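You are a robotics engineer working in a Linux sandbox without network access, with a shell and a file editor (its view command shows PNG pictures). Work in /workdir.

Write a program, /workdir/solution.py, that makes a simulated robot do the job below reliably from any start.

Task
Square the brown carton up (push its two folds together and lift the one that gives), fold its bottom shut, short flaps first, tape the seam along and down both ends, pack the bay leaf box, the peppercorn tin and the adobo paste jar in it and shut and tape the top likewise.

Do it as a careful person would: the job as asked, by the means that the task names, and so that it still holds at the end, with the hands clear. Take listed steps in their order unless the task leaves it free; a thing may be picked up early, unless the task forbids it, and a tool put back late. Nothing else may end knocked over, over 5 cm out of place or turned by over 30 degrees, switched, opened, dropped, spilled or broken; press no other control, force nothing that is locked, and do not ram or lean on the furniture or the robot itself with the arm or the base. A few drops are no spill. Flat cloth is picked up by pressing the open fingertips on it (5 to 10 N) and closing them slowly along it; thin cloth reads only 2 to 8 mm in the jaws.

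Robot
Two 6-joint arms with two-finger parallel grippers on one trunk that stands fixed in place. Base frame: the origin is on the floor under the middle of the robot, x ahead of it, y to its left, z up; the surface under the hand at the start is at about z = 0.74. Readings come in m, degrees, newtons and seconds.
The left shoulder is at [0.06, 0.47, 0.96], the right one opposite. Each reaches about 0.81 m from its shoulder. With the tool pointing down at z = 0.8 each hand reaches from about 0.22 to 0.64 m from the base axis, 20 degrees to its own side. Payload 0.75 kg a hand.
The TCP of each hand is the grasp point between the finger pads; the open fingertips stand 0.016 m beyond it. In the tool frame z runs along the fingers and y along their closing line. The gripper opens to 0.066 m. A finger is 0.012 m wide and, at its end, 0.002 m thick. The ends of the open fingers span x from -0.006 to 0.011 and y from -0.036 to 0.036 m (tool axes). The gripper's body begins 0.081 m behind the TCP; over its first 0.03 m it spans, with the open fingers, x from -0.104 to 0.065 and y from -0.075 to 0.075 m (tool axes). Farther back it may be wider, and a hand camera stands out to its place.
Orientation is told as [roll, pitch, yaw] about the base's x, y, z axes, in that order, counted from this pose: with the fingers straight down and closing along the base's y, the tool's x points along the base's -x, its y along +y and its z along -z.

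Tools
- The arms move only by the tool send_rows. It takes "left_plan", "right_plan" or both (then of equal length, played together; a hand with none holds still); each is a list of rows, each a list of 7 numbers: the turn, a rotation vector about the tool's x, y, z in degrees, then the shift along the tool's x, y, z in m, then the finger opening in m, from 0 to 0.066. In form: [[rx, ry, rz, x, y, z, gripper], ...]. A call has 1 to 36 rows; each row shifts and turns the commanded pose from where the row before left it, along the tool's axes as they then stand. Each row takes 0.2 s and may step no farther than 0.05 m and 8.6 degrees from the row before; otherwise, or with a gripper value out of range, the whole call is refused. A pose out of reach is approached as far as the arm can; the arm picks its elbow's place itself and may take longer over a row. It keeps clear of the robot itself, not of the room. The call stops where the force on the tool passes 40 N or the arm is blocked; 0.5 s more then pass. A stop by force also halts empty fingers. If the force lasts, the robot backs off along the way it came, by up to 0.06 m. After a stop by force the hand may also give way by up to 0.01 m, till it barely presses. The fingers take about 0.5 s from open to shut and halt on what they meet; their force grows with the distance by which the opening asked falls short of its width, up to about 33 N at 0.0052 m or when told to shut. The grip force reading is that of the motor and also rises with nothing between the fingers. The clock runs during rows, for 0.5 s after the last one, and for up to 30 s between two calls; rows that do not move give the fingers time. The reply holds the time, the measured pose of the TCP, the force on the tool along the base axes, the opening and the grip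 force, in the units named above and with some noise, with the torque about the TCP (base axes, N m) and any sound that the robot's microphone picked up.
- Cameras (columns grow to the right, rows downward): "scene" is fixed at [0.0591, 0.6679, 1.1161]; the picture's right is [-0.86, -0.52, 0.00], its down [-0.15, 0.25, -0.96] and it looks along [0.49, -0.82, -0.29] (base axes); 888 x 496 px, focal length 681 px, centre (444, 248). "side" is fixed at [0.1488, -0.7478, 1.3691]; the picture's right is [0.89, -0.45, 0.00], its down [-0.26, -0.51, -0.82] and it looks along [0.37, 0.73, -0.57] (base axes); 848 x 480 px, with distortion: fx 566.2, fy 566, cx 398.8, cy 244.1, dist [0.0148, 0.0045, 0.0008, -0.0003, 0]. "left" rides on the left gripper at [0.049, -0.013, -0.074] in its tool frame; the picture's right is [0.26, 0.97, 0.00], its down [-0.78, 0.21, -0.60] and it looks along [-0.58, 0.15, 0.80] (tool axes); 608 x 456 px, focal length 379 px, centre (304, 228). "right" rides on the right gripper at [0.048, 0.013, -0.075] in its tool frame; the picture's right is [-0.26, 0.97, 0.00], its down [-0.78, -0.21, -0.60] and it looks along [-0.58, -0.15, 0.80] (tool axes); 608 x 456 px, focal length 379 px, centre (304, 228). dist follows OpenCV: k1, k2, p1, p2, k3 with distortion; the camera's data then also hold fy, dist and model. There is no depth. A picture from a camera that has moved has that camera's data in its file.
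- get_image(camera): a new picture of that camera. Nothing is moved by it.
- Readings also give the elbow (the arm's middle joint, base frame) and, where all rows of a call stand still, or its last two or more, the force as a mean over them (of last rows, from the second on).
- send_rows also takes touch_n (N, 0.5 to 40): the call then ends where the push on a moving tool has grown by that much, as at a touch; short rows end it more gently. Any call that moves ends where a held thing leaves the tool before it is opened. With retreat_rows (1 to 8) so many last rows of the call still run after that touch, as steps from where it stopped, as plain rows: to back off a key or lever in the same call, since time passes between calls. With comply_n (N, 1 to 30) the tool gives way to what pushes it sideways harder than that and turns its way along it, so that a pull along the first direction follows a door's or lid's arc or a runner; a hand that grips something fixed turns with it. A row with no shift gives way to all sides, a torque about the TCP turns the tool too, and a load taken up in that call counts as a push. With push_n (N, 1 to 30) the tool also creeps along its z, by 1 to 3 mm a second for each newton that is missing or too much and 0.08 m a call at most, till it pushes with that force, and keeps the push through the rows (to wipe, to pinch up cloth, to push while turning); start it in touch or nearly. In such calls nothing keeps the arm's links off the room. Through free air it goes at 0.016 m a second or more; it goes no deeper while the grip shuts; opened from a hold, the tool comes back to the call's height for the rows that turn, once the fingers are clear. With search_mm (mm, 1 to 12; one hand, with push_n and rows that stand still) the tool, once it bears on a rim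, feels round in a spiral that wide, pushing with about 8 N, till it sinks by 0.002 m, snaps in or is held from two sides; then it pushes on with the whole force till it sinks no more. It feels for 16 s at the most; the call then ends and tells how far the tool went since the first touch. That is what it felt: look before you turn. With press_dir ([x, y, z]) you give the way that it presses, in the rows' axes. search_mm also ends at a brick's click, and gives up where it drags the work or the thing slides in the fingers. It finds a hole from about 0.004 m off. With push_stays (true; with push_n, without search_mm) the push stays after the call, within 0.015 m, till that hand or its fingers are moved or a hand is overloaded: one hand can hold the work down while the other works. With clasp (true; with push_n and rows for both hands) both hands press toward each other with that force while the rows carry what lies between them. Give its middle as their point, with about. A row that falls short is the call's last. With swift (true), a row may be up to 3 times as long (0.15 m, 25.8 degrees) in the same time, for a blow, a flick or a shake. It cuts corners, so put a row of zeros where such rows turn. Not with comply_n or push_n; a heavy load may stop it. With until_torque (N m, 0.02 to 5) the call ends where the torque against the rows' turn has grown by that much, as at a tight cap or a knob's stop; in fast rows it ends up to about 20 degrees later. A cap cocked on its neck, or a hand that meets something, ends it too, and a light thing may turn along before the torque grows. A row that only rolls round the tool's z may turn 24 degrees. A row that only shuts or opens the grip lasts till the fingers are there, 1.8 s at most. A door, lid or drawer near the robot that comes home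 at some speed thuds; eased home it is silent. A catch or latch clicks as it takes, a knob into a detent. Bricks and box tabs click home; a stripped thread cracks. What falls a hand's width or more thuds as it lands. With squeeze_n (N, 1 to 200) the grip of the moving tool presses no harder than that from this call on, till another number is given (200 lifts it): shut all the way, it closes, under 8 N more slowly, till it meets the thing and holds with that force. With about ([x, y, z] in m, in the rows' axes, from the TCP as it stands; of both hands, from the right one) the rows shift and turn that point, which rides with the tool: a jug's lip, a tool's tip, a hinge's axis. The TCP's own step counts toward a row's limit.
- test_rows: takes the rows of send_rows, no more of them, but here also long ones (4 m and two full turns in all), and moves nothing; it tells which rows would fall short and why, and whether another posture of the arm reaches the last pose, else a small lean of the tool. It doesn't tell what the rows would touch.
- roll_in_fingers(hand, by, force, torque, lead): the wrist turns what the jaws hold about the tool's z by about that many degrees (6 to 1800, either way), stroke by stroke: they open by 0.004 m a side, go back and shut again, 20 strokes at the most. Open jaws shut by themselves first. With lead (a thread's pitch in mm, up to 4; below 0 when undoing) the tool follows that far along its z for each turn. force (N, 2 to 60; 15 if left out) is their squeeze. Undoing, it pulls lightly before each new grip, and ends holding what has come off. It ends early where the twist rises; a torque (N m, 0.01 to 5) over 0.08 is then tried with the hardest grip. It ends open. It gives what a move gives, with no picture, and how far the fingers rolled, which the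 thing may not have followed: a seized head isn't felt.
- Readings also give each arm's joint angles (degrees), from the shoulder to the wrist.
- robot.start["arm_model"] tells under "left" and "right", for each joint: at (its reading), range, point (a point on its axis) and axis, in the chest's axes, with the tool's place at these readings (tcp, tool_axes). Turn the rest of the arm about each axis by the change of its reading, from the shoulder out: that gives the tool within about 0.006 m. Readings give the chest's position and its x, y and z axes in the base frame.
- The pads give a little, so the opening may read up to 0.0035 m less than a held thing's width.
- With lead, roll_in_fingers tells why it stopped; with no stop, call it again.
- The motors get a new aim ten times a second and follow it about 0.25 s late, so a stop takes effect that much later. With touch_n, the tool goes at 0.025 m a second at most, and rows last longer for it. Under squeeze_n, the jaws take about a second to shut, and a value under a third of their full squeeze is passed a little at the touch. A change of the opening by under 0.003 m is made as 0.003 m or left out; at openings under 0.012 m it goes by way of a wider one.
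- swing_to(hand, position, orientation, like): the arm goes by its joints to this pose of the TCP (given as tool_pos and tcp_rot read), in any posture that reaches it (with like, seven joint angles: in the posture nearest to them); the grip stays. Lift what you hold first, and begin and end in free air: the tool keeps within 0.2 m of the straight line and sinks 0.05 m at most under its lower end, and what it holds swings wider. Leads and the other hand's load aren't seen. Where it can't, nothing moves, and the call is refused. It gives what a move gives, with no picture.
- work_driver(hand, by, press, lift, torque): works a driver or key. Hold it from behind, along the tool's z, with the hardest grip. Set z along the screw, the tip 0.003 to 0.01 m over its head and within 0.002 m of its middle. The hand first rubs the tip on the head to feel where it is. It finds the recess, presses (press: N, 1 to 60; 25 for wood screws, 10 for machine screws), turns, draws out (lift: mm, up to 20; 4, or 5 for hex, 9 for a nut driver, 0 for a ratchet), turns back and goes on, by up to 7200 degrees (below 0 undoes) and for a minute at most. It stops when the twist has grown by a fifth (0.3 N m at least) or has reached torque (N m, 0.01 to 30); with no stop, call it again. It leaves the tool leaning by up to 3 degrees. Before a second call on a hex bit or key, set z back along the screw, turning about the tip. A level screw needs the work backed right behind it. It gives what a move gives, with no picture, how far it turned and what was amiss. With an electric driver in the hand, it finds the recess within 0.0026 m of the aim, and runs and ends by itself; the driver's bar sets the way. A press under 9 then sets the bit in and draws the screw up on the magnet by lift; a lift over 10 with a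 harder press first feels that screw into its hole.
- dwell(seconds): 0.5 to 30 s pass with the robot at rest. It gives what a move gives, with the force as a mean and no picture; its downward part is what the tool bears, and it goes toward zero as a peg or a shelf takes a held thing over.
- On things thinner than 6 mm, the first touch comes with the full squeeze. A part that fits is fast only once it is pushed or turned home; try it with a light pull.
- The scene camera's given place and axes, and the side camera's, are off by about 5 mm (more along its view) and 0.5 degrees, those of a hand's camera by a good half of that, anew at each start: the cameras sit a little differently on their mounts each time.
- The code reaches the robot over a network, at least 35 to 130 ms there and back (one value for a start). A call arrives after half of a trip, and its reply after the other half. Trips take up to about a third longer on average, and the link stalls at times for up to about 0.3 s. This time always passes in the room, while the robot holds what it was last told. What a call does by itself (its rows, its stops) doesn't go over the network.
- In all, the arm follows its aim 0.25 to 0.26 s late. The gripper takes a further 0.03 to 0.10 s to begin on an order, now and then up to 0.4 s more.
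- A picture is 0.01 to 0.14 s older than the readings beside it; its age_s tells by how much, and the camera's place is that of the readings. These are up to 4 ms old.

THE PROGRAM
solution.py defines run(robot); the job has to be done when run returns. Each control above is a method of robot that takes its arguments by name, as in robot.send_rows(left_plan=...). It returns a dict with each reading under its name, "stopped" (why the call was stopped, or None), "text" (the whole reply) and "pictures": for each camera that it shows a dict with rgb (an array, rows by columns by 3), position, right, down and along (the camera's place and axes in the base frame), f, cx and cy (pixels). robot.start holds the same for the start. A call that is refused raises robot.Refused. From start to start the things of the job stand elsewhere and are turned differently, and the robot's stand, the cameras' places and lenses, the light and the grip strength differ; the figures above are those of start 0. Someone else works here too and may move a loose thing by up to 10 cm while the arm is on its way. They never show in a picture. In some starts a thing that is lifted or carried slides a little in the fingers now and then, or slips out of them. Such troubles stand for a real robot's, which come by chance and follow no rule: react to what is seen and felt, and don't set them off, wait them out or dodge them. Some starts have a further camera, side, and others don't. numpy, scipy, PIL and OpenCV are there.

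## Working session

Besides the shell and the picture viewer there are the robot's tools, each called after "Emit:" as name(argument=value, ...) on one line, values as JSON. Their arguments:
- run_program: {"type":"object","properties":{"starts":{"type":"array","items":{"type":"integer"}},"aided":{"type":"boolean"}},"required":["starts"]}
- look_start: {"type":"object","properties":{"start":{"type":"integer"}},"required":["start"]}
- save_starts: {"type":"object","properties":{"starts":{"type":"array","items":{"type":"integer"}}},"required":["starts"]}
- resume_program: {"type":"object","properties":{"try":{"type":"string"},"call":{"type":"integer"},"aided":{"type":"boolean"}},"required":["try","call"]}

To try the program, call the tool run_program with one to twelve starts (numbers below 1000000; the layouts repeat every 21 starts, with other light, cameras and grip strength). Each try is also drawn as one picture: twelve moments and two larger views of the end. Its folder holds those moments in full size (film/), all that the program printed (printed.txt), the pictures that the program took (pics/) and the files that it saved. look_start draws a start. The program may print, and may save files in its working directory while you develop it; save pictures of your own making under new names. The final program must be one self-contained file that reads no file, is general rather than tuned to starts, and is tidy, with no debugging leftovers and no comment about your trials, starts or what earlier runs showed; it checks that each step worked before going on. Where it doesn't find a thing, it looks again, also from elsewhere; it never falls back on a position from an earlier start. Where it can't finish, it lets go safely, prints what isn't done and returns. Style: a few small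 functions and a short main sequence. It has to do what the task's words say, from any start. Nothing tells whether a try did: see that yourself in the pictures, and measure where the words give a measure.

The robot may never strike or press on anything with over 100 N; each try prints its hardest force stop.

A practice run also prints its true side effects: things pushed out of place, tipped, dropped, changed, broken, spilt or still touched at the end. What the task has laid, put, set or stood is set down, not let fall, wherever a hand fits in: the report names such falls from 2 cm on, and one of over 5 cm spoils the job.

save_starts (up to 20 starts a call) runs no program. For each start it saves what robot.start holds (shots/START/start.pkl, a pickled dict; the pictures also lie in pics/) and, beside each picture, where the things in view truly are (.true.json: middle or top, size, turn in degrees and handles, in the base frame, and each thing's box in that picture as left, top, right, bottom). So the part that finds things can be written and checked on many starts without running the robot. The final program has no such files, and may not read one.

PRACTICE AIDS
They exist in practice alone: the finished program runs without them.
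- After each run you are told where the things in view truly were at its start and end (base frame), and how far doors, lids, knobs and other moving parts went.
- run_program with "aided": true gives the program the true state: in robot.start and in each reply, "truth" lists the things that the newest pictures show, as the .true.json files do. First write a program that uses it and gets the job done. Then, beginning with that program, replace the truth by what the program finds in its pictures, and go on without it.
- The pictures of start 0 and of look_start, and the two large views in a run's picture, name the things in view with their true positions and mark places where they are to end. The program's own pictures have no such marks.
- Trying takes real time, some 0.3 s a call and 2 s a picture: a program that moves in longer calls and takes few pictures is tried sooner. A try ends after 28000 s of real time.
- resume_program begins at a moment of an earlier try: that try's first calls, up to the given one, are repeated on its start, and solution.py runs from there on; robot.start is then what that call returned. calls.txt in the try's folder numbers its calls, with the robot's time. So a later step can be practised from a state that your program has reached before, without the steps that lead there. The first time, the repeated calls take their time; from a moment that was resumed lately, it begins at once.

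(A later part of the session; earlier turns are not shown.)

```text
truly, at the end (base frame, m): brown carton middle [0.487, -0.194, 0.792], turned -102.0 degrees; bay leaf box middle [0.374, -0.222, 0.765], turned 169.0 degrees; brown carton inside top [0.412, -0.179, 0.748], turned -102.0 degrees; peppercorn tin middle [0.373, -0.128, 0.768], turned -117.0 degrees; adobo paste jar middle [0.462, -0.147, 0.768], turned 63.0 degrees; brown carton left top flap middle [0.427, -0.107, 0.839], turned to 90.0 degrees (shut 90.0, open 0.0); red tape gun middle [0.428, -0.502, 0.769], turned 1.0 degrees; brown carton right top flap middle [0.397, -0.251, 0.839], turned to 90.0 degrees (shut 90.0, open 0.0); brown carton back top flap middle [0.374, -0.172, 0.843], turned to 90.3 degrees (shut 90.0, open 0.0); brown carton right wall middle [0.389, -0.288, 0.792], turned to 89.6 degrees (shut 90.0, open 0.0); brown carton front top flap middle [0.45, -0.186, 0.843], turned to 90.3 degrees (shut 90.0, open 0.0); brown carton left wall middle [0.434, -0.069, 0.792], turned to 89.6 degrees (shut 90.0, open 0.0); brown carton back wall middle [0.337, -0.164, 0.792], turned to 90.4 degrees (shut 90.0, open 0.0); brown carton left bottom flap middle [0.427, -0.107, 0.745], turned to 89.7 degrees (shut 90.0, open 0.0); brown carton back bottom flap middle [0.374, -0.172, 0.742], turned to 90.0 degrees (shut 90.0, open 0.0); brown carton front bottom flap middle [0.45, -0.186, 0.742], turned to 90.0 degrees (shut 90.0, open 0.0)
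truly, parts that move: brown carton left bottom flap turns from 90 (shut) to 0 (open) degrees: 0 at the start, 0 to 122.1 on the way, 89.7 at the end; brown carton front bottom flap turns from 90 (shut) to 0 (open) degrees: 0 at the start, 0 to 90.3 on the way, 90 at the end; brown carton left wall turns from 90 (shut) to 0 (open) degrees: 2 at the start, 2 to 135 on the way, 89.6 at the end; brown carton back bottom flap turns from 90 (shut) to 0 (open) degrees: 0 at the start, 0 to 90.3 on the way, 90 at the end; brown carton back wall turns from 90 (shut) to 0 (open) degrees: 178 at the start, 45 to 178 on the way, 90.4 at the end; brown carton left top flap turns from 90 (shut) to 0 (open) degrees: 0 at the start, 0 to 111.8 on the way, 90 at the end; brown carton front top flap turns from 90 (shut) to 0 (open) degrees: 0 at the start, -3.2 to 90.3 on the way, 90.3 at the end; brown carton back top flap turns from 90 (shut) to 0 (open) degrees: 0 at the start, -0.3 to 90.3 on the way, 90.3 at the end
The carton is packed, and taped below and above.

start 511: the program ran to its end; ended at 387 s after 183 calls; force stops 1, the hardest at 42 N; side effects: none; picture: runs/095_start511/film.png
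truly, at the start (base frame, m): brown carton middle [0.499, -0.201, 0.742], turned -119.0 degrees; bay leaf box middle [0.582, 0.125, 0.762], turned -79.0 degrees; brown carton inside top [0.46, -0.179, 0.818], turned -119.0 degrees; peppercorn tin middle [0.502, 0.115, 0.764], turned -83.0 degrees; adobo paste jar middle [0.423, 0.104, 0.764], turned -83.0 degrees; brown carton back bottom flap middle [0.348, -0.288, 0.751], turned to 0.0 degrees (shut 90.0, open 0.0); brown carton front bottom flap middle [0.422, -0.157, 0.742], turned to 0.0 degrees (shut 90.0, open 0.0); pink tray middle [0.502, 0.115, 0.747], turned -83.0 degrees; brown carton right bottom flap middle [0.334, -0.32, 0.744], turned to -0.0 degrees (shut 90.0, open 0.0); brown carton left bottom flap middle [0.442, -0.128, 0.748], turned to 0.0 degrees (shut 90.0, open 0.0); brown carton back wall middle [0.425, -0.331, 0.751], turned to 178.0 degrees (shut 90.0, open 0.0); brown carton right wall middle [0.408, -0.362, 0.744], turned to 2.0 degrees (shut 90.0, open 0.0); brown carton left wall middle [0.516, -0.17, 0.748], turned to 2.0 degrees (shut 90.0, open 0.0); brown carton back top flap middle [0.503, -0.375, 0.751], turned to 0.0 degrees (shut 90.0, open 0.0); brown carton right top flap middle [0.482, -0.404, 0.744], turned to -0.0 degrees (shut 90.0, open 0.0); brown carton front top flap middle [0.576, -0.244, 0.742], turned to 0.0 degrees (shut 90.0, open 0.0)
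truly, at the end (base frame, m): brown carton middle [0.375, -0.13, 0.866], turned -133.0 degrees; bay leaf box middle [0.582, 0.125, 0.762], turned -79.0 degrees; brown carton inside top [0.431, -0.182, 0.911], turned -133.0 degrees; peppercorn tin middle [0.502, 0.115, 0.764], turned -83.0 degrees; adobo paste jar middle [0.423, 0.104, 0.764], turned -83.0 degrees; brown carton left bottom flap middle [0.512, -0.094, 0.951], turned to 2.1 degrees (shut 90.0, open 0.0); brown carton front bottom flap middle [0.369, -0.124, 0.954], turned to -12.3 degrees (shut 90.0, open 0.0); red tape gun middle [0.444, -0.616, 0.769], turned 25.0 degrees; brown carton left wall middle [0.513, -0.093, 0.866], turned to 96.8 degrees (shut 90.0, open 0.0); pink tray middle [0.502, 0.115, 0.747], turned -83.0 degrees; brown carton right bottom flap middle [0.374, -0.24, 0.945], turned to 34.4 degrees (shut 90.0, open 0.0); brown carton left top flap middle [0.513, -0.094, 0.782], turned to 1.2 degrees (shut 90.0, open 0.0); brown carton back bottom flap middle [0.5, -0.221, 0.955], turned to -1.4 degrees (shut 90.0, open 0.0); brown carton right wall middle [0.361, -0.257, 0.866], turned to 96.8 degrees (shut 90.0, open 0.0); brown carton front top flap middle [0.376, -0.13, 0.778], turned to 1.4 degrees (shut 90.0, open 0.0); brown carton back wall middle [0.499, -0.221, 0.866], turned to 83.2 degrees (shut 90.0, open 0.0)
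truly, parts that move: brown carton back bottom flap turns from 90 (shut) to 0 (open) degrees: 0 at the start, -6.1 to 0.4 on the way, -1.4 at the end; brown carton front bottom flap turns from 90 (shut) to 0 (open) degrees: 0 at the start, -27.4 to 0.1 on the way, -12.3 at the end; brown carton right bottom flap turns from 90 (shut) to 0 (open) degrees: -0 at the start, -0 to 67.9 on the way, 34.4 at the end; brown carton left bottom flap turns from 90 (shut) to 0 (open) degrees: 0 at the start, 0 to 5.6 on the way, 2.1 at the end; brown carton back wall turns from 90 (shut) to 0 (open) degrees: 178 at the start, 45 to 178 on the way, 83.2 at the end; brown carton right wall turns from 90 (shut) to 0 (open) degrees: 2 at the start, 2 to 135 on the way, 96.8 at the end; brown carton left wall turns from 90 (shut) to 0 (open) degrees: 2 at the start, 2 to 135 on the way, 96.8 at the end; brown carton back top flap turns from 90 (shut) to 0 (open) degrees: 0 at the start, -2.7 to 3.3 on the way, -0.8 at the end
Stopped, as the left hand cannot reach [0.467 0.033 0.962]. Not done: shutting its bottom and taping one end; turning it round; taping the other end of its bottom; laying it on its side; standing it up; packing thing 1 of 3; packing thing 2 of 3; packing thing 3 of 3; shutting its top and taping one end; turning it round again; taping the other end of its top; putting the tape gun back

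start 512: the program ran to its end; ended at 1135 s after 542 calls; force stops 0; side effects: none; picture: runs/095_start512/film.png
truly, at the start (base frame, m): brown carton middle [0.445, -0.145, 0.742], turned -90.0 degrees; bay leaf box middle [0.371, 0.211, 0.762], turned 16.0 degrees; brown carton inside top [0.4, -0.145, 0.818], turned -90.0 degrees; peppercorn tin middle [0.387, 0.133, 0.764], turned 12.0 degrees; adobo paste jar middle [0.403, 0.055, 0.764], turned 12.0 degrees; brown carton front bottom flap middle [0.356, -0.145, 0.742], turned to 0.0 degrees (shut 90.0, open 0.0); brown carton left bottom flap middle [0.36, -0.11, 0.748], turned to 0.0 degrees (shut 90.0, open 0.0); brown carton back bottom flap middle [0.356, -0.295, 0.751], turned to 0.0 degrees (shut 90.0, open 0.0); brown carton left wall middle [0.445, -0.11, 0.748], turned to 2.0 degrees (shut 90.0, open 0.0); brown carton back wall middle [0.445, -0.295, 0.751], turned to 178.0 degrees (shut 90.0, open 0.0); brown carton right bottom flap middle [0.36, -0.33, 0.744], turned to -0.0 degrees (shut 90.0, open 0.0); brown carton right wall middle [0.445, -0.33, 0.744], turned to 2.0 degrees (shut 90.0, open 0.0); brown carton left top flap middle [0.53, -0.11, 0.748], turned to 0.0 degrees (shut 90.0, open 0.0); brown carton front top flap middle [0.534, -0.145, 0.742], turned to 0.0 degrees (shut 90.0, open 0.0); brown carton back top flap middle [0.534, -0.295, 0.751], turned to 0.0 degrees (shut 90.0, open 0.0); pink tray middle [0.387, 0.133, 0.747], turned 12.0 degrees
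truly, at the end (base frame, m): brown carton middle [0.32, -0.193, 0.866], turned -77.0 degrees; bay leaf box middle [0.371, 0.211, 0.762], turned 16.0 degrees; brown carton inside top [0.395, -0.176, 0.911], turned -77.0 degrees; peppercorn tin middle [0.387, 0.133, 0.764], turned 12.0 degrees; adobo paste jar middle [0.403, 0.055, 0.764], turned 12.0 degrees; brown carton left bottom flap middle [0.37, -0.07, 0.951], turned to -0.2 degrees (shut 90.0, open 0.0); brown carton right bottom flap middle [0.414, -0.252, 0.925], turned to 72.0 degrees (shut 90.0, open 0.0); brown carton right wall middle [0.421, -0.288, 0.866], turned to 87.4 degrees (shut 90.0, open 0.0); red tape gun middle [0.452, -0.546, 0.769], turned -1.0 degrees; brown carton front bottom flap middle [0.319, -0.193, 0.955], turned to -1.0 degrees (shut 90.0, open 0.0); brown carton right top flap middle [0.421, -0.288, 0.782], turned to -0.1 degrees (shut 90.0, open 0.0); brown carton back bottom flap middle [0.472, -0.164, 0.955], turned to -1.5 degrees (shut 90.0, open 0.0); brown carton left wall middle [0.37, -0.07, 0.866], turned to 87.4 degrees (shut 90.0, open 0.0); brown carton back wall middle [0.471, -0.164, 0.866], turned to 92.6 degrees (shut 90.0, open 0.0); brown carton left top flap middle [0.37, -0.07, 0.782], turned to 0.1 degrees (shut 90.0, open 0.0); brown carton front top flap middle [0.32, -0.193, 0.778], turned to 0.1 degrees (shut 90.0, open 0.0)
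truly, parts that move: brown carton front bottom flap turns from 90 (shut) to 0 (open) degrees: 0 at the start, -1.1 to 0 on the way, -1 at the end; brown carton left bottom flap turns from 90 (shut) to 0 (open) degrees: 0 at the start, -0.2 to 2.9 on the way, -0.2 at the end; brown carton back bottom flap turns from 90 (shut) to 0 (open) degrees: 0 at the start, -2.1 to 0.3 on the way, -1.5 at the end; brown carton left wall turns from 90 (shut) to 0 (open) degrees: 2 at the start, 2 to 135 on the way, 87.4 at the end; brown carton back wall turns from 90 (shut) to 0 (open) degrees: 178 at the start, 45 to 178 on the way, 92.6 at the end; brown carton right bottom flap turns from 90 (shut) to 0 (open) degrees: -0 at the start, -0 to 122.3 on the way, 72 at the end; brown carton right wall turns from 90 (shut) to 0 (open) degrees: 2 at the start, 2 to 135 on the way, 87.4 at the end; brown carton left top flap turns from 90 (shut) to 0 (open) degrees: 0 at the start, 0 to 0.1 on the way, 0.1 at the end
Stopped, as the left hand cannot reach [ 0.275 -0.19   1.077]. Not done: shutting its bottom and taping one end; turning it round; taping the other end of its bottom; laying it on its side; standing it up; packing thing 1 of 3; packing thing 2 of 3; packing thing 3 of 3; shutting its top and taping one end; turning it round again; taping the other end of its top; putting the tape gun back

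start 514: the program ran to its end; ended at 1362 s after 754 calls; force stops 0; side effects: none; picture: runs/095_start514/film.png
truly, at the start (base frame, m): brown carton middle [0.423, -0.038, 0.742], turned -91.0 degrees; bay leaf box middle [0.579, 0.196, 0.762], turned -166.0 degrees; brown carton inside top [0.379, -0.037, 0.818], turned -91.0 degrees; peppercorn tin middle [0.565, 0.275, 0.764], turned -170.0 degrees; adobo paste jar middle [0.55, 0.353, 0.764], turned -170.0 degrees; brown carton front bottom flap middle [0.335, -0.036, 0.742], turned to 0.0 degrees (shut 90.0, open 0.0); brown carton left bottom flap middle [0.339, -0.001, 0.748], turned to 0.0 degrees (shut 90.0, open 0.0); brown carton back bottom flap middle [0.332, -0.186, 0.751], turned to 0.0 degrees (shut 90.0, open 0.0); brown carton left wall middle [0.424, -0.003, 0.748], turned to 2.0 degrees (shut 90.0, open 0.0); brown carton back wall middle [0.421, -0.188, 0.751], turned to 178.0 degrees (shut 90.0, open 0.0); brown carton left top flap middle [0.509, -0.004, 0.748], turned to 0.0 degrees (shut 90.0, open 0.0); brown carton front top flap middle [0.512, -0.039, 0.742], turned to 0.0 degrees (shut 90.0, open 0.0); brown carton back top flap middle [0.51, -0.189, 0.751], turned to 0.0 degrees (shut 90.0, open 0.0); pink tray middle [0.565, 0.275, 0.747], turned -170.0 degrees; leaflet middle [0.744, -0.195, 0.873], turned -92.0 degrees
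truly, at the end (base frame, m): brown carton middle [0.48, -0.194, 0.792], turned -102.0 degrees; bay leaf box middle [0.367, -0.223, 0.765], turned -11.0 degrees; brown carton inside top [0.405, -0.179, 0.748], turned -102.0 degrees; peppercorn tin middle [0.365, -0.134, 0.767], turned -30.0 degrees; adobo paste jar middle [0.459, -0.148, 0.768], turned 125.0 degrees; brown carton right top flap middle [0.389, -0.252, 0.839], turned to 90.0 degrees (shut 90.0, open 0.0); brown carton right wall middle [0.382, -0.289, 0.792], turned to 89.3 degrees (shut 90.0, open 0.0); brown carton left top flap middle [0.419, -0.107, 0.839], turned to 90.0 degrees (shut 90.0, open 0.0); red tape gun middle [0.46, -0.464, 0.769], turned -11.0 degrees; brown carton back top flap middle [0.366, -0.173, 0.843], turned to 90.3 degrees (shut 90.0, open 0.0); brown carton front top flap middle [0.442, -0.186, 0.843], turned to 90.3 degrees (shut 90.0, open 0.0); brown carton left wall middle [0.427, -0.07, 0.792], turned to 89.3 degrees (shut 90.0, open 0.0); brown carton back wall middle [0.329, -0.165, 0.792], turned to 90.7 degrees (shut 90.0, open 0.0); brown carton left bottom flap middle [0.419, -0.107, 0.745], turned to 89.7 degrees (shut 90.0, open 0.0); brown carton front bottom flap middle [0.442, -0.186, 0.742], turned to 90.0 degrees (shut 90.0, open 0.0); brown carton back bottom flap middle [0.366, -0.173, 0.742], turned to 90.0 degrees (shut 90.0, open 0.0)
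truly, parts that move: brown carton front bottom flap turns from 90 (shut) to 0 (open) degrees: 0 at the start, 0 to 90.3 on the way, 90 at the end; brown carton left bottom flap turns from 90 (shut) to 0 (open) degrees: 0 at the start, 0 to 115.5 on the way, 89.7 at the end; brown carton back bottom flap turns from 90 (shut) to 0 (open) degrees: 0 at the start, 0 to 90.3 on the way, 90 at the end; brown carton left wall turns from 90 (shut) to 0 (open) degrees: 2 at the start, 2 to 135 on the way, 89.3 at the end; brown carton back wall turns from 90 (shut) to 0 (open) degrees: 178 at the start, 45 to 178 on the way, 90.7 at the end; brown carton left top flap turns from 90 (shut) to 0 (open) degrees: 0 at the start, 0 to 113 on the way, 90 at the end; brown carton front top flap turns from 90 (shut) to 0 (open) degrees: 0 at the start, -2.7 to 90.3 on the way, 90.3 at the end; brown carton back top flap turns from 90 (shut) to 0 (open) degrees: 0 at the start, -0.5 to 90.3 on the way, 90.3 at the end
The carton is packed, and taped below and above.

start 515: the program ran to its end; ended at 1426 s after 797 calls; force stops 0; side effects: none; picture: runs/095_start515/film.png
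truly, at the start (base frame, m): brown carton middle [0.478, -0.206, 0.742], turned -101.0 degrees; bay leaf box middle [0.469, 0.128, 0.762], turned 79.0 degrees; brown carton inside top [0.434, -0.197, 0.818], turned -101.0 degrees; peppercorn tin middle [0.546, 0.107, 0.764], turned 75.0 degrees; adobo paste jar middle [0.623, 0.086, 0.764], turned 75.0 degrees; brown carton back wall middle [0.448, -0.353, 0.751], turned to 178.0 degrees (shut 90.0, open 0.0); brown carton back bottom flap middle [0.361, -0.335, 0.751], turned to 0.0 degrees (shut 90.0, open 0.0); brown carton right wall middle [0.441, -0.387, 0.744], turned to 2.0 degrees (shut 90.0, open 0.0); brown carton right bottom flap middle [0.358, -0.37, 0.744], turned to -0.0 degrees (shut 90.0, open 0.0); brown carton front bottom flap middle [0.391, -0.188, 0.742], turned to 0.0 degrees (shut 90.0, open 0.0); brown carton left wall middle [0.485, -0.171, 0.748], turned to 2.0 degrees (shut 90.0, open 0.0); brown carton left bottom flap middle [0.402, -0.155, 0.748], turned to 0.0 degrees (shut 90.0, open 0.0); brown carton back top flap middle [0.535, -0.37, 0.751], turned to 0.0 degrees (shut 90.0, open 0.0); brown carton right top flap middle [0.525, -0.404, 0.744], turned to -0.0 degrees (shut 90.0, open 0.0); brown carton front top flap middle [0.565, -0.223, 0.742], turned to 0.0 degrees (shut 90.0, open 0.0); brown carton left top flap middle [0.568, -0.188, 0.748], turned to 0.0 degrees (shut 90.0, open 0.0)
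truly, at the end (base frame, m): brown carton middle [0.496, -0.191, 0.792], turned -99.0 degrees; bay leaf box middle [0.385, -0.222, 0.765], turned -9.0 degrees; brown carton inside top [0.42, -0.179, 0.748], turned -99.0 degrees; peppercorn tin middle [0.379, -0.129, 0.768], turned -143.0 degrees; adobo paste jar middle [0.47, -0.143, 0.768], turned 33.0 degrees; red tape gun middle [0.526, -0.654, 0.769], turned 16.0 degrees; brown carton left top flap middle [0.432, -0.106, 0.839], turned to 90.0 degrees (shut 90.0, open 0.0); brown carton back top flap middle [0.382, -0.173, 0.843], turned to 90.3 degrees (shut 90.0, open 0.0); brown carton front top flap middle [0.459, -0.185, 0.843], turned to 90.3 degrees (shut 90.0, open 0.0); brown carton left wall middle [0.438, -0.069, 0.792], turned to 89.6 degrees (shut 90.0, open 0.0); brown carton back wall middle [0.344, -0.167, 0.792], turned to 90.4 degrees (shut 90.0, open 0.0); brown carton right top flap middle [0.408, -0.252, 0.839], turned to 90.0 degrees (shut 90.0, open 0.0); brown carton left bottom flap middle [0.432, -0.106, 0.745], turned to 89.7 degrees (shut 90.0, open 0.0); brown carton back bottom flap middle [0.382, -0.173, 0.742], turned to 90.0 degrees (shut 90.0, open 0.0); brown carton front bottom flap middle [0.459, -0.185, 0.742], turned to 90.0 degrees (shut 90.0, open 0.0); brown carton right wall middle [0.403, -0.289, 0.792], turned to 89.6 degrees (shut 90.0, open 0.0)
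truly, parts that move: brown carton back wall turns from 90 (shut) to 0 (open) degrees: 178 at the start, 45 to 178 on the way, 90.4 at the end; brown carton back bottom flap turns from 90 (shut) to 0 (open) degrees: 0 at the start, -0.7 to 90.3 on the way, 90 at the end; brown carton right wall turns from 90 (shut) to 0 (open) degrees: 2 at the start, 2 to 135 on the way, 89.6 at the end; brown carton right bottom flap turns from 90 (shut) to 0 (open) degrees: -0 at the start, -0 to 117 on the way, 89.7 at the end; brown carton front bottom flap turns from 90 (shut) to 0 (open) degrees: 0 at the start, 0 to 90.3 on the way, 90 at the end; brown carton left wall turns from 90 (shut) to 0 (open) degrees: 2 at the start, 2 to 135 on the way, 89.6 at the end; brown carton left bottom flap turns from 90 (shut) to 0 (open) degrees: 0 at the start, 0 to 115.2 on the way, 89.7 at the end; brown carton back top flap turns from 90 (shut) to 0 (open) degrees: 0 at the start, -0.4 to 90.3 on the way, 90.3 at the end
The carton is packed, and taped below and above.

start 516: the program ran to its end; ended at 1416 s after 788 calls; force stops 0; side effects: none; picture: runs/095_start516/film.png
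truly, at the start (base frame, m): brown carton middle [0.495, -0.234, 0.742], turned -100.0 degrees; bay leaf box middle [0.56, 0.159, 0.762], turned -58.0 degrees; brown carton inside top [0.451, -0.227, 0.818], turned -100.0 degrees; peppercorn tin middle [0.489, 0.121, 0.764], turned -62.0 degrees; adobo paste jar middle [0.419, 0.083, 0.764], turned -62.0 degrees; brown carton back wall middle [0.47, -0.382, 0.751], turned to 178.0 degrees (shut 90.0, open 0.0); brown carton back bottom flap middle [0.383, -0.367, 0.751], turned to 0.0 degrees (shut 90.0, open 0.0); brown carton right bottom flap middle [0.381, -0.403, 0.744], turned to -0.0 degrees (shut 90.0, open 0.0); pink tray middle [0.489, 0.121, 0.747], turned -62.0 degrees; brown carton back top flap middle [0.558, -0.397, 0.751], turned to 0.0 degrees (shut 90.0, open 0.0); brown carton front bottom flap middle [0.408, -0.22, 0.742], turned to 0.0 degrees (shut 90.0, open 0.0); brown carton left bottom flap middle [0.417, -0.186, 0.748], turned to 0.0 degrees (shut 90.0, open 0.0); brown carton left wall middle [0.501, -0.2, 0.748], turned to 2.0 degrees (shut 90.0, open 0.0); brown carton front top flap middle [0.583, -0.249, 0.742], turned to 0.0 degrees (shut 90.0, open 0.0); brown carton left top flap middle [0.585, -0.214, 0.748], turned to 0.0 degrees (shut 90.0, open 0.0); leaflet middle [0.723, -0.296, 0.873], turned -98.0 degrees
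truly, at the end (base frame, m): brown carton middle [0.484, -0.19, 0.792], turned -100.0 degrees; bay leaf box middle [0.372, -0.221, 0.765], turned -8.0 degrees; brown carton inside top [0.408, -0.177, 0.748], turned -100.0 degrees; peppercorn tin middle [0.37, -0.127, 0.768], turned 51.0 degrees; adobo paste jar middle [0.45, -0.153, 0.767], turned -127.0 degrees; red tape gun middle [0.432, -0.615, 0.769], turned -5.0 degrees; brown carton left top flap middle [0.421, -0.105, 0.839], turned to 90.0 degrees (shut 90.0, open 0.0); brown carton back top flap middle [0.37, -0.171, 0.843], turned to 90.3 degrees (shut 90.0, open 0.0); brown carton left wall middle [0.427, -0.067, 0.792], turned to 89.7 degrees (shut 90.0, open 0.0); brown carton front top flap middle [0.446, -0.184, 0.843], turned to 90.3 degrees (shut 90.0, open 0.0); brown carton back wall middle [0.332, -0.165, 0.792], turned to 90.3 degrees (shut 90.0, open 0.0); brown carton right top flap middle [0.396, -0.25, 0.839], turned to 90.0 degrees (shut 90.0, open 0.0); brown carton right wall middle [0.389, -0.288, 0.792], turned to 89.7 degrees (shut 90.0, open 0.0); brown carton left bottom flap middle [0.421, -0.105, 0.745], turned to 89.7 degrees (shut 90.0, open 0.0); brown carton back bottom flap middle [0.37, -0.171, 0.742], turned to 90.0 degrees (shut 90.0, open 0.0); brown carton front bottom flap middle [0.446, -0.184, 0.742], turned to 90.0 degrees (shut 90.0, open 0.0)
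truly, parts that move: brown carton back wall turns from 90 (shut) to 0 (open) degrees: 178 at the start, 45 to 178 on the way, 90.3 at the end; brown carton back bottom flap turns from 90 (shut) to 0 (open) degrees: 0 at the start, -0.8 to 90.3 on the way, 90 at the end; brown carton right bottom flap turns from 90 (shut) to 0 (open) degrees: -0 at the start, -0.1 to 117.7 on the way, 89.7 at the end; brown carton back top flap turns from 90 (shut) to 0 (open) degrees: 0 at the start, -0.3 to 90.3 on the way, 90.3 at the end; brown carton front bottom flap turns from 90 (shut) to 0 (open) degrees: 0 at the start, 0 to 90.3 on the way, 90 at the end; brown carton left bottom flap turns from 90 (shut) to 0 (open) degrees: 0 at the start, 0 to 115.6 on the way, 89.7 at the end; brown carton left wall turns from 90 (shut) to 0 (open) degrees: 2 at the start, 2 to 135 on the way, 89.7 at the end; brown carton front top flap turns from 90 (shut) to 0 (open) degrees: 0 at the start, -3.5 to 90.3 on the way, 90.3 at the end
The carton is packed, and taped below and above.

start 517: the program ran to its end; ended at 510 s after 281 calls; force stops 0; side effects: none; picture: runs/095_start517/film.png
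truly, at the start (base frame, m): brown carton middle [0.495, -0.145, 0.742], turned -90.0 degrees; bay leaf box middle [0.533, 0.188, 0.762], turned -1.0 degrees; brown carton inside top [0.45, -0.145, 0.818], turned -90.0 degrees; peppercorn tin middle [0.526, 0.108, 0.764], turned -5.0 degrees; adobo paste jar middle [0.519, 0.028, 0.764], turned -5.0 degrees; brown carton left bottom flap middle [0.41, -0.11, 0.748], turned to 0.0 degrees (shut 90.0, open 0.0); brown carton front bottom flap middle [0.406, -0.145, 0.742], turned to 0.0 degrees (shut 90.0, open 0.0); brown carton back bottom flap middle [0.406, -0.295, 0.751], turned to 0.0 degrees (shut 90.0, open 0.0); pink tray middle [0.526, 0.108, 0.747], turned -5.0 degrees; brown carton left wall middle [0.495, -0.11, 0.748], turned to 2.0 degrees (shut 90.0, open 0.0); brown carton right bottom flap middle [0.41, -0.33, 0.744], turned to -0.0 degrees (shut 90.0, open 0.0); brown carton back wall middle [0.495, -0.295, 0.751], turned to 178.0 degrees (shut 90.0, open 0.0); brown carton right wall middle [0.495, -0.33, 0.744], turned to 2.0 degrees (shut 90.0, open 0.0); brown carton left top flap middle [0.58, -0.11, 0.748], turned to 0.0 degrees (shut 90.0, open 0.0); brown carton front top flap middle [0.584, -0.145, 0.742], turned to 0.0 degrees (shut 90.0, open 0.0); brown carton back top flap middle [0.584, -0.295, 0.751], turned to 0.0 degrees (shut 90.0, open 0.0)
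truly, at the end (base frame, m): brown carton middle [0.364, -0.264, 0.866], turned -106.0 degrees; bay leaf box middle [0.535, 0.191, 0.762], turned -1.0 degrees; brown carton inside top [0.438, -0.285, 0.911], turned -106.0 degrees; peppercorn tin middle [0.527, 0.111, 0.764], turned -5.0 degrees; adobo paste jar middle [0.521, 0.033, 0.764], turned -4.0 degrees; brown carton right bottom flap middle [0.413, -0.377, 0.948], turned to 24.4 degrees (shut 90.0, open 0.0); brown carton left bottom flap middle [0.464, -0.195, 0.946], turned to 30.7 degrees (shut 90.0, open 0.0); brown carton back bottom flap middle [0.512, -0.304, 0.955], turned to 1.4 degrees (shut 90.0, open 0.0); brown carton right wall middle [0.409, -0.392, 0.866], turned to 90.5 degrees (shut 90.0, open 0.0); brown carton left wall middle [0.469, -0.176, 0.866], turned to 90.5 degrees (shut 90.0, open 0.0); brown carton front bottom flap middle [0.365, -0.264, 0.955], turned to 0.2 degrees (shut 90.0, open 0.0); brown carton back wall middle [0.513, -0.304, 0.866], turned to 89.5 degrees (shut 90.0, open 0.0); red tape gun middle [0.505, -0.546, 0.769], turned -2.0 degrees; brown carton right top flap middle [0.409, -0.392, 0.782], turned to -0.0 degrees (shut 90.0, open 0.0); brown carton left top flap middle [0.469, -0.177, 0.782], turned to 1.3 degrees (shut 90.0, open 0.0); brown carton back top flap middle [0.512, -0.304, 0.778], turned to 1.7 degrees (shut 90.0, open 0.0)
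truly, parts that move: brown carton left bottom flap turns from 90 (shut) to 0 (open) degrees: 0 at the start, 0 to 64.5 on the way, 30.7 at the end; brown carton front bottom flap turns from 90 (shut) to 0 (open) degrees: 0 at the start, -0.1 to 3 on the way, 0.2 at the end; brown carton back bottom flap turns from 90 (shut) to 0 (open) degrees: 0 at the start, -5.6 to 2.7 on the way, 1.4 at the end; brown carton left wall turns from 90 (shut) to 0 (open) degrees: 2 at the start, 2 to 135 on the way, 90.5 at the end; brown carton right bottom flap turns from 90 (shut) to 0 (open) degrees: -0 at the start, -0 to 61 on the way, 24.4 at the end; brown carton back wall turns from 90 (shut) to 0 (open) degrees: 178 at the start, 45 to 178 on the way, 89.5 at the end; brown carton right wall turns from 90 (shut) to 0 (open) degrees: 2 at the start, 2 to 135 on the way, 90.5 at the end; brown carton left top flap turns from 90 (shut) to 0 (open) degrees: 0 at the start, 0 to 2.2 on the way, 1.3 at the end
Stopped, as the left hand cannot reach [ 0.443 -0.139  0.903]. Not done: shutting its bottom and taping one end; turning it round; taping the other end of its bottom; laying it on its side; standing it up; packing thing 1 of 3; packing thing 2 of 3; packing thing 3 of 3; shutting its top and taping one end; turning it round again; taping the other end of its top; putting the tape gun back
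```

```bash
cd /workdir && sed -n 1,36p src/f_flaps.py && diff old/src_v1/f_flaps.py src/f_flaps.py; diff old/src_v1/h_plan.py src/h_plan.py; sed -n 112,260p src/f_flaps.py
```

```text
# ---------------------------------------------------------------- folding the flaps

def on_flap(rim, inward, angle, radius, along=0):
    """A point on the outer face of the flap that folds toward inward, and the way a push folds it."""
    is_short = abs(inward @ rim.u) > 0.5
    hinge = rim.at(0, along, -0.0037) - inward * 0.111 if is_short else rim.at(along, 0) - inward * 0.076
    normal = inward * cosd(angle) - Z * sind(angle)
    return hinge + (inward * sind(angle) + Z * cosd(angle)) * radius - normal * 0.002, normal


def crease_force(angle):
    """The push near its edge that a new long flap takes; a short one takes two thirds of it."""
    return np.interp(angle, (0, 15, 25, 36, 52), (0, 8, 8, 6.5, 5))


def level_force(angle):
    """The part of that push that would shove the carton, and that the other hand has to meet."""
    return crease_force(angle) * cosd(angle)


def pad_on(point, inward, across, push=NONE, lean=0, gap=0.03):
    """Fingers down, with the end of the outer pad on a flap."""
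    axes = frame(-inward * sind(lean) - Z * cosd(lean), across)
    return with_tip(point + (inward * cosd(lean) - Z * sind(lean)) * gap / 2, axes, gap, push)


def left_on_short(rim, angle, share=1):
    point, normal = on_flap(rim, rim.u, angle, np.interp(angle, (20, 80), (0.058, 0.05)))
    return with_tip(point, pointing(rim.yaw, 66), 0, normal * 0.62 * crease_force(angle) * share)


def right_on_short(rim, inward, angle, share=1):
    point, normal = on_flap(rim, inward, angle, np.interp(angle, (30, 90), (0.062, 0.05)), 0.01)
    return pad_on(point, inward, -rim.v, normal * 0.62 * crease_force(angle) * share)


36a37,45
> def creasing(rim, inward, angle, gap=0):
>     """One hand on the short flap that folds toward inward; the other meets its push on the opposite wall."""
>     share = gap == 0
>     wall, push = rim.at(0, 0, -0.012) + inward * (END + gap), -inward * 0.62 * level_force(angle) * share
>     if inward @ rim.u > 0:
>         return left_on_short(rim, angle, share), pad_on(wall, -inward, -rim.v, push, -40, 0)
>     return with_tip(wall, pointing(rim.yaw, 66), 0, push), right_on_short(rim, inward, angle, share)
> 
> 
38,56c47,66
<     """Folds both at once, so that the light carton stays put, then bends each past level."""
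<     left, right = rig.left, rig.right
<     both = lambda angle: (left_on_short(rim, angle), right_on_short(rim, -rim.u, angle))
<     rig.travel(*[raised(pose, 0.06) for pose in both(-18)])
<     rig.go(*both(-18))
<     rig.settle(left, right)
<     show('ready')
<     for angles in (np.arange(-12, 31, 3), np.arange(33, 81, 3)):
<         rig.move(*zip(*[both(angle) for angle in angles]))
<         show('short')
<     rig.move(left=left.line(raised(left_on_short(rim.moved(u=-0.1), 0), 0.05),
<                             after=[left_on_short(rim, angle, 0) for angle in range(72, 0, -8)]))
<     show('left off')
<     for inward, first in ((-rim.u, 81), (rim.u, 24)):
<         if first < 80:
<             start = right_on_short(rim, inward, first, 0)
<             rig.move(right=right.line(raised(start, 0.04), start, step=0.02))
<         rig.move(right=[right_on_short(rim, inward, angle, np.interp(angle, (40, 80), (0, 1.2)))
<                         for angle in range(first, 116, 4)])
---
>     """Creases each while the light carton is braced, then bends each past level."""
>     clear = lambda poses: [raised(pose, rim.place[2] + 0.125 - pose[0][2]) for pose in poses]
>     for inward in (rim.u, -rim.u):
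>         before, after = creasing(rim, inward, -18, 0.018), creasing(rim, inward, 48, 0.018)
>         rig.travel(*clear(before))
>         rig.go(*before)
>         rig.settle(*rig.arms)
>         show('ready')
>         rig.go(*creasing(rim, inward, -3), 0.005)
>         for angles in (range(0, 31, 3), range(33, 81, 3)):
>             rig.move(*zip(*[creasing(rim, inward, angle) for angle in angles]))
>             show('short')
>         rig.go(*after, 0.01)
>         rig.go(*clear(after))
>         show('creased')
>     rig.go(raised(left_on_short(rim.moved(u=-0.1), 0), 0.05), None)
>     for inward in (-rim.u, rim.u):
>         down = [right_on_short(rim, inward, angle, np.interp(angle, (40, 80), (0, 1.2))) for angle in range(24, 116, 4)]
>         back = [right_on_short(rim, inward, angle, 0) for angle in range(105, 40, -8)]
>         rig.move(right=rig.right.line(raised(down[0], 0.04), down[0], step=0.02) + down)
59,60c69
<         back = [right_on_short(rim, inward, angle, 0) for angle in range(105, 40, -8)]
<         rig.move(right=right.line(raised(back[-1], 0.06), after=back))
---
>         rig.move(right=rig.right.line(raised(back[-1], 0.06), after=back))
113c113
<     return [(left_on_short(rim, 80), right_on_short(rim, -rim.u, -18)),
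---
>     return [creasing(rim, rim.u, 80, 0.018), creasing(rim, -rim.u, -18, 0.018),
    return with_tip(rim.at(-0.012, -0.0775 - gap, -0.012), pointing(rim.yaw + 56, 68), 0, rim.v * force)


def right_on_far(rim, angle, strength=0, gap=0.03):
    point, normal = on_flap(rim, -rim.v, angle, np.interp(angle, (50, 90), (0.064, 0.052)), -0.005)
    push = normal * strength * crease_force(angle) - Z * np.interp(angle, (0, 15, 45, 80, 90), (0, 4, 1, 1, 3.5))
    return pad_on(point, -rim.v, -rim.u, push, np.interp(angle, (50, 80), (0, -12)), gap)


def holding(rim, angle=90, down=8):
    """The left hand's near finger on the near flap; when that is level, its far finger is on the far flap."""
    point, normal = on_flap(rim, rim.v, angle, np.interp(angle, (40, 90), (0.062, 0.047)), -0.068)
    axes = pointing(rim.yaw + 20, 48)
    push = normal * np.interp(angle, (30, 90), (0, 6)) - Z * down
    return with_tip(point, axes, OPEN, push, V(0.007, -OPEN / 2, 0.016))


def fold_long_flaps(rig, rim, first):
    """Folds the far flap on from an angle; the left hand braces, then shuts the near flap and holds both."""
    left, right = rig.left, rig.right
    before = right_on_far(rim, first - 10)[:3]
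    rig.travel(raised(bracing(rim, 0.04), 0.13), raised(right_on_far(rim, 10), 0.06))
    rig.move(left=left.line(bracing(rim, 0.03), bracing(rim, 0.02)), right=right.line(raised(before, 0.04), before))
    rig.settle(left, right)
    rig.go(bracing(rim), right_on_far(rim, first), 0.007)
    rig.follow(lambda angle, strength: (bracing(rim, 0, strength * level_force(angle)),
                                        right_on_far(rim, angle, strength)),
               [angle for angle in (7, 14, 22, 30, 40, 50, 60, 70, 80) if angle > first], 1)
    rig.move(left.line(bracing(rim), step=0.007),
             right.line(right_on_far(rim, 90, 0.9), right_on_far(rim, 90, 0.9, 0), step=0.005))
    away = bracing(rim, 0.03)
    rig.move(left=left.line(away, (away[0] + V(0, 0.12, 0.12),)))
    ready = holding(rim, 25, 0)
    rig.travel((ready[0] + V(0, 0.06, 0.08), ready[1], OPEN), None)
    rig.move(left=left.line(raised(ready, 0.03), ready))
    rig.settle(left)
    show('left ready')
    rig.move(left=[holding(rim, angle, 0) for angle in range(27, 91, 3)])
    rig.go(holding(rim), None)
    show('held')
    rig.move(right=right.line(raised(right.pose, 0), raised(right.pose, 0.1), step=0.012))
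    show('out')
```

```bash
cd /workdir && for s in 511 512 517; do echo == $s; grep -nE 'TROUBLE|FAILED|ready|short t|creased|deep' runs/095_start$s/log.txt | cut -c1-330 | head -14; done
```

```text
== 511
52:[127] ready t=254 l:e0/0/0 F10/-11/-4 o0 r:e-1/0/-0 F-0/0/3 o0 w 93.7 b 0/-0/0/0 t 1/-0/1/0 335/-178/866 -100/90
53:[129] short t=259 l:e-2/-0/-1 F-9/13/4 o0 r:e-0/1/1 F-7/-3/-0 o0 w 118.3 b 6/-0/-0/-2 t 1/-0/-0/0 369/-194/866 -121/90
54:[130] short t=263 l:e9/4/12 F-2/5/10 o0 r:e2/-1/1 F-2/-0/3 o0 w 127.4 b 4/-0/-3/-1 t 1/-0/-2/1 369/-206/866 -126/90
55:[132] creased t=266 l:e3/4/0 F2/-2/-6 o0 r:e-3/-4/-2 F2/-1/-6 o0 w 104.9 b 2/2/-2/-1 t 1/-0/0/1 359/-193/961 -120/104
56:[137] ready t=272 l:e6/-1/18 F3/1/17 o0 r:e4/-1/16 F-6/-5/31 o30 w 96.7 b 1/4/-2/-1 t 1/0/-1/3 371/-136/866 -130/90
57:[139] short t=277 l:e11/0/19 F-3/9/12 o0 r:e8/-5/-1 F-0/-6/11 o30 w 104.2 b 2/46/-12/-1 t 1/0/4/-3 365/-144/866 -137/90
59:TROUBLE stopped in row 16 (right hand): the force on the tool passed its limit at 42 N (the readings are from after the stop); the commanded pose is now the measured one @ ['tape_end', 'shut', 'fold_short_flaps', 'move']
62:TROUBLE the left hand cannot reach [0.467 0.034 0.962] @ ['tape_end', 'shut', 'carry', 'tumble', 'go', 'move', 'steps', 'solve']
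65:TROUBLE the left hand cannot reach [0.467 0.033 0.962] @ ['tape_end', 'shut', 'carry', 'tumble', 'go', 'move', 'steps', 'solve']
68:TROUBLE the left hand cannot reach [0.466 0.033 0.962] @ ['tape_end', 'shut', 'carry', 'tumble', 'go', 'move', 'steps', 'solve']
71:TROUBLE the left hand cannot reach [0.467 0.033 0.962] @ ['tape_end', 'shut', 'carry', 'tumble', 'go', 'move', 'steps', 'solve']
74:TROUBLE the left hand cannot reach [0.466 0.033 0.962] @ ['tape_end', 'shut', 'carry', 'tumble', 'go', 'move', 'steps', 'solve']
77:TROUBLE the left hand cannot reach [0.467 0.033 0.962] @ ['tape_end', 'shut', 'carry', 'tumble', 'go', 'move', 'steps', 'solve']
80:TROUBLE the left hand cannot reach [0.467 0.033 0.962] @ ['tape_end', 'shut', 'carry', 'tumble', 'go', 'move', 'steps', 'solve']
== 512
66:[152] ready t=267 l:e0/-0/2 F13/-11/-3 o0 r:e-0/1/2 F10/0/-3 o0 w 88.0 b 0/-0/0/0 t 0/-0/1/0 330/-174/866 -96/90
67:[154] short t=272 l:e-4/-2/1 F-9/13/4 o0 r:e-0/5/4 F-7/-1/-0 o0 w 57.5 b 3/-0/-0/-1 t 0/-0/1/0 299/-164/866 -74/90
68:[155] short t=276 l:e5/2/-4 F-0/3/4 o0 r:e1/3/4 F-6/-1/1 o0 w 50.3 b 2/-0/-0/-1 t 0/-0/1/-0 317/-180/866 -67/90
69:[157] creased t=278 l:e1/2/2 F-1/-0/-6 o0 r:e-1/-0/1 F0/-0/-7 o0 w 69.9 b 1/0/-0/-1 t 0/-0/1/-0 309/-205/866 -69/90
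70:[161] ready t=284 l:e-1/-0/-1 F12/-11/-6 o0 r:e-0/-0/-0 F1/1/5 o30 w 69.9 b 1/0/-0/-1 t 0/-0/1/-0 309/-205/866 -69/90
71:[163] short t=288 l:e-8/-6/-2 F-10/9/1 o0 r:e-3/3/-1 F-8/-7/-1 o30 w 55.9 b 1/4/-0/-1 t 0/-0/1/-0 308/-157/866 -66/90
72:[164] short t=292 l:e-0/-1/-2 F2/-1/0 o0 r:e-0/-2/-3 F2/1/5 o30 w 46.7 b 1/2/-0/-1 t 0/-0/0/1 321/-128/866 -66/90
73:[166] creased t=295 l:e-0/1/-1 F-1/0/-5 o0 r:e-1/-1/2 F-0/-0/-6 o30 w 65.8 b 1/2/-0/-1 t 0/-0/0/1 312/-150/866 -69/90
74:[169] deep t=309 l:e-2/1/1 F4/-2/-1 o0 r:e-0/0/2 F4/3/15 o30 w 69.5 b 1/1/-0/-1 t 0/-0/-0/2 312/-142/866 -68/90
76:[172] deep t=325 l:e-2/2/3 F3/-2/-2 o0 r:e2/-1/4 F-1/-4/12 o30 w 73.3 b 1/0/-0/-1 t 0/-0/0/1 318/-154/868 -67/91
79:TROUBLE a flap did not stay folded @ ['tape_end', 'shut']
90:[198] ready t=382 l:e1/0/1 F1/-1/-6 o0 r:e0/1/0 F10/-1/-2 o0 w 89.0 b 1/0/-0/-1 t 0/-0/0/1 331/-175/866 -97/90
91:[200] short t=386 l:e-4/-3/4 F-9/13/5 o0 r:e1/5/4 F-5/-3/0 o0 w 57.0 b 2/0/-0/-2 t 0/-0/0/1 299/-164/866 -75/90
92:[201] short t=390 l:e5/2/-3 F-4/6/3 o0 r:e3/2/3 F-3/-2/-0 o0 w 48.7 b 2/0/-1/-1 t 0/-0/0/0 314/-168/866 -72/90
== 517
61:[143] ready t=261 l:e0/1/1 F14/-11/-2 o0 r:e0/-0/-1 F2/1/3 o0 w 95.0 b 0/1/0/0 t 1/-0/0/-0 328/-174/866 -100/90
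62:[145] short t=265 l:e9/7/-4 F-9/16/3 o0 r:e2/-1/-1 F-8/-4/1 o0 w 94.7 b 25/1/0/0 t 1/-0/0/0 339/-172/867 -105/90
63:[146] short t=269 l:e14/6/14 F-4/10/10 o0 r:e4/-4/-2 F-3/-4/1 o0 w 94.9 b 64/1/0/-6 t 1/-0/-0/1 343/-174/866 -106/90
64:[148] creased t=272 l:e2/3/4 F-1/-0/-5 o0 r:e-0/-3/-2 F1/0/-6 o0 w 86.2 b 31/1/-0/-1 t 1/-0/2/1 337/-177/866 -105/90
65:[153] ready t=278 l:e1/-0/-0 F-10/8/2 o0 r:e-1/0/1 F1/1/-2 o30 w 86.3 b 31/45/-0/-2 t 1/-0/4/0 325/-205/887 -106/89
66:[155] short t=282 l:e-12/-10/0 F-1/2/2 o0 r:e-5/3/-6 F-8/-5/-2 o30 w 86.8 b 31/28/-0/-2 t 1/-0/1/0 343/-186/866 -118/90
67:[156] short t=286 l:e-3/-4/0 F2/-3/2 o0 r:e-3/-1/-7 F1/0/4 o30 w 86.8 b 31/28/-0/-2 t 1/-0/1/0 343/-186/866 -118/90
68:[158] creased t=289 l:e-0/1/0 F2/-1/-5 o0 r:e-2/-2/-2 F-0/1/-6 o30 w 86.8 b 31/28/-0/-2 t 1/-0/1/0 343/-186/866 -118/90
69:[161] deep t=303 l:e-1/2/2 F6/-4/-1 o0 r:e-3/-2/-8 F-0/1/5 o30 w 86.8 b 29/33/-0/-2 t 1/-0/1/0 341/-189/869 -118/90
71:[164] deep t=320 l:e-2/2/5 F4/-3/-2 o0 r:e2/6/17 F2/1/28 o29 w 87.0 b 32/28/-0/-1 t 1/-0/0/1 328/-233/873 -112/90
93:TROUBLE the left hand cannot reach [ 0.34  -0.245  0.981] @ ['tape_end', 'shut', 'fold_near_flap', 'follow', 'go', 'move', 'steps', 'solve']
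96:TROUBLE the left hand cannot reach [ 0.443 -0.138  0.903] @ ['tape_end', 'shut', 'carry', 'tumble', 'go', 'move', 'steps', 'solve']
100:TROUBLE the left hand cannot reach [ 0.442 -0.139  0.903] @ ['tape_end', 'shut', 'carry', 'tumble', 'go', 'move', 'steps', 'solve']
104:TROUBLE the left hand cannot reach [ 0.442 -0.139  0.903] @ ['tape_end', 'shut', 'carry', 'tumble', 'go', 'move', 'steps', 'solve']
```

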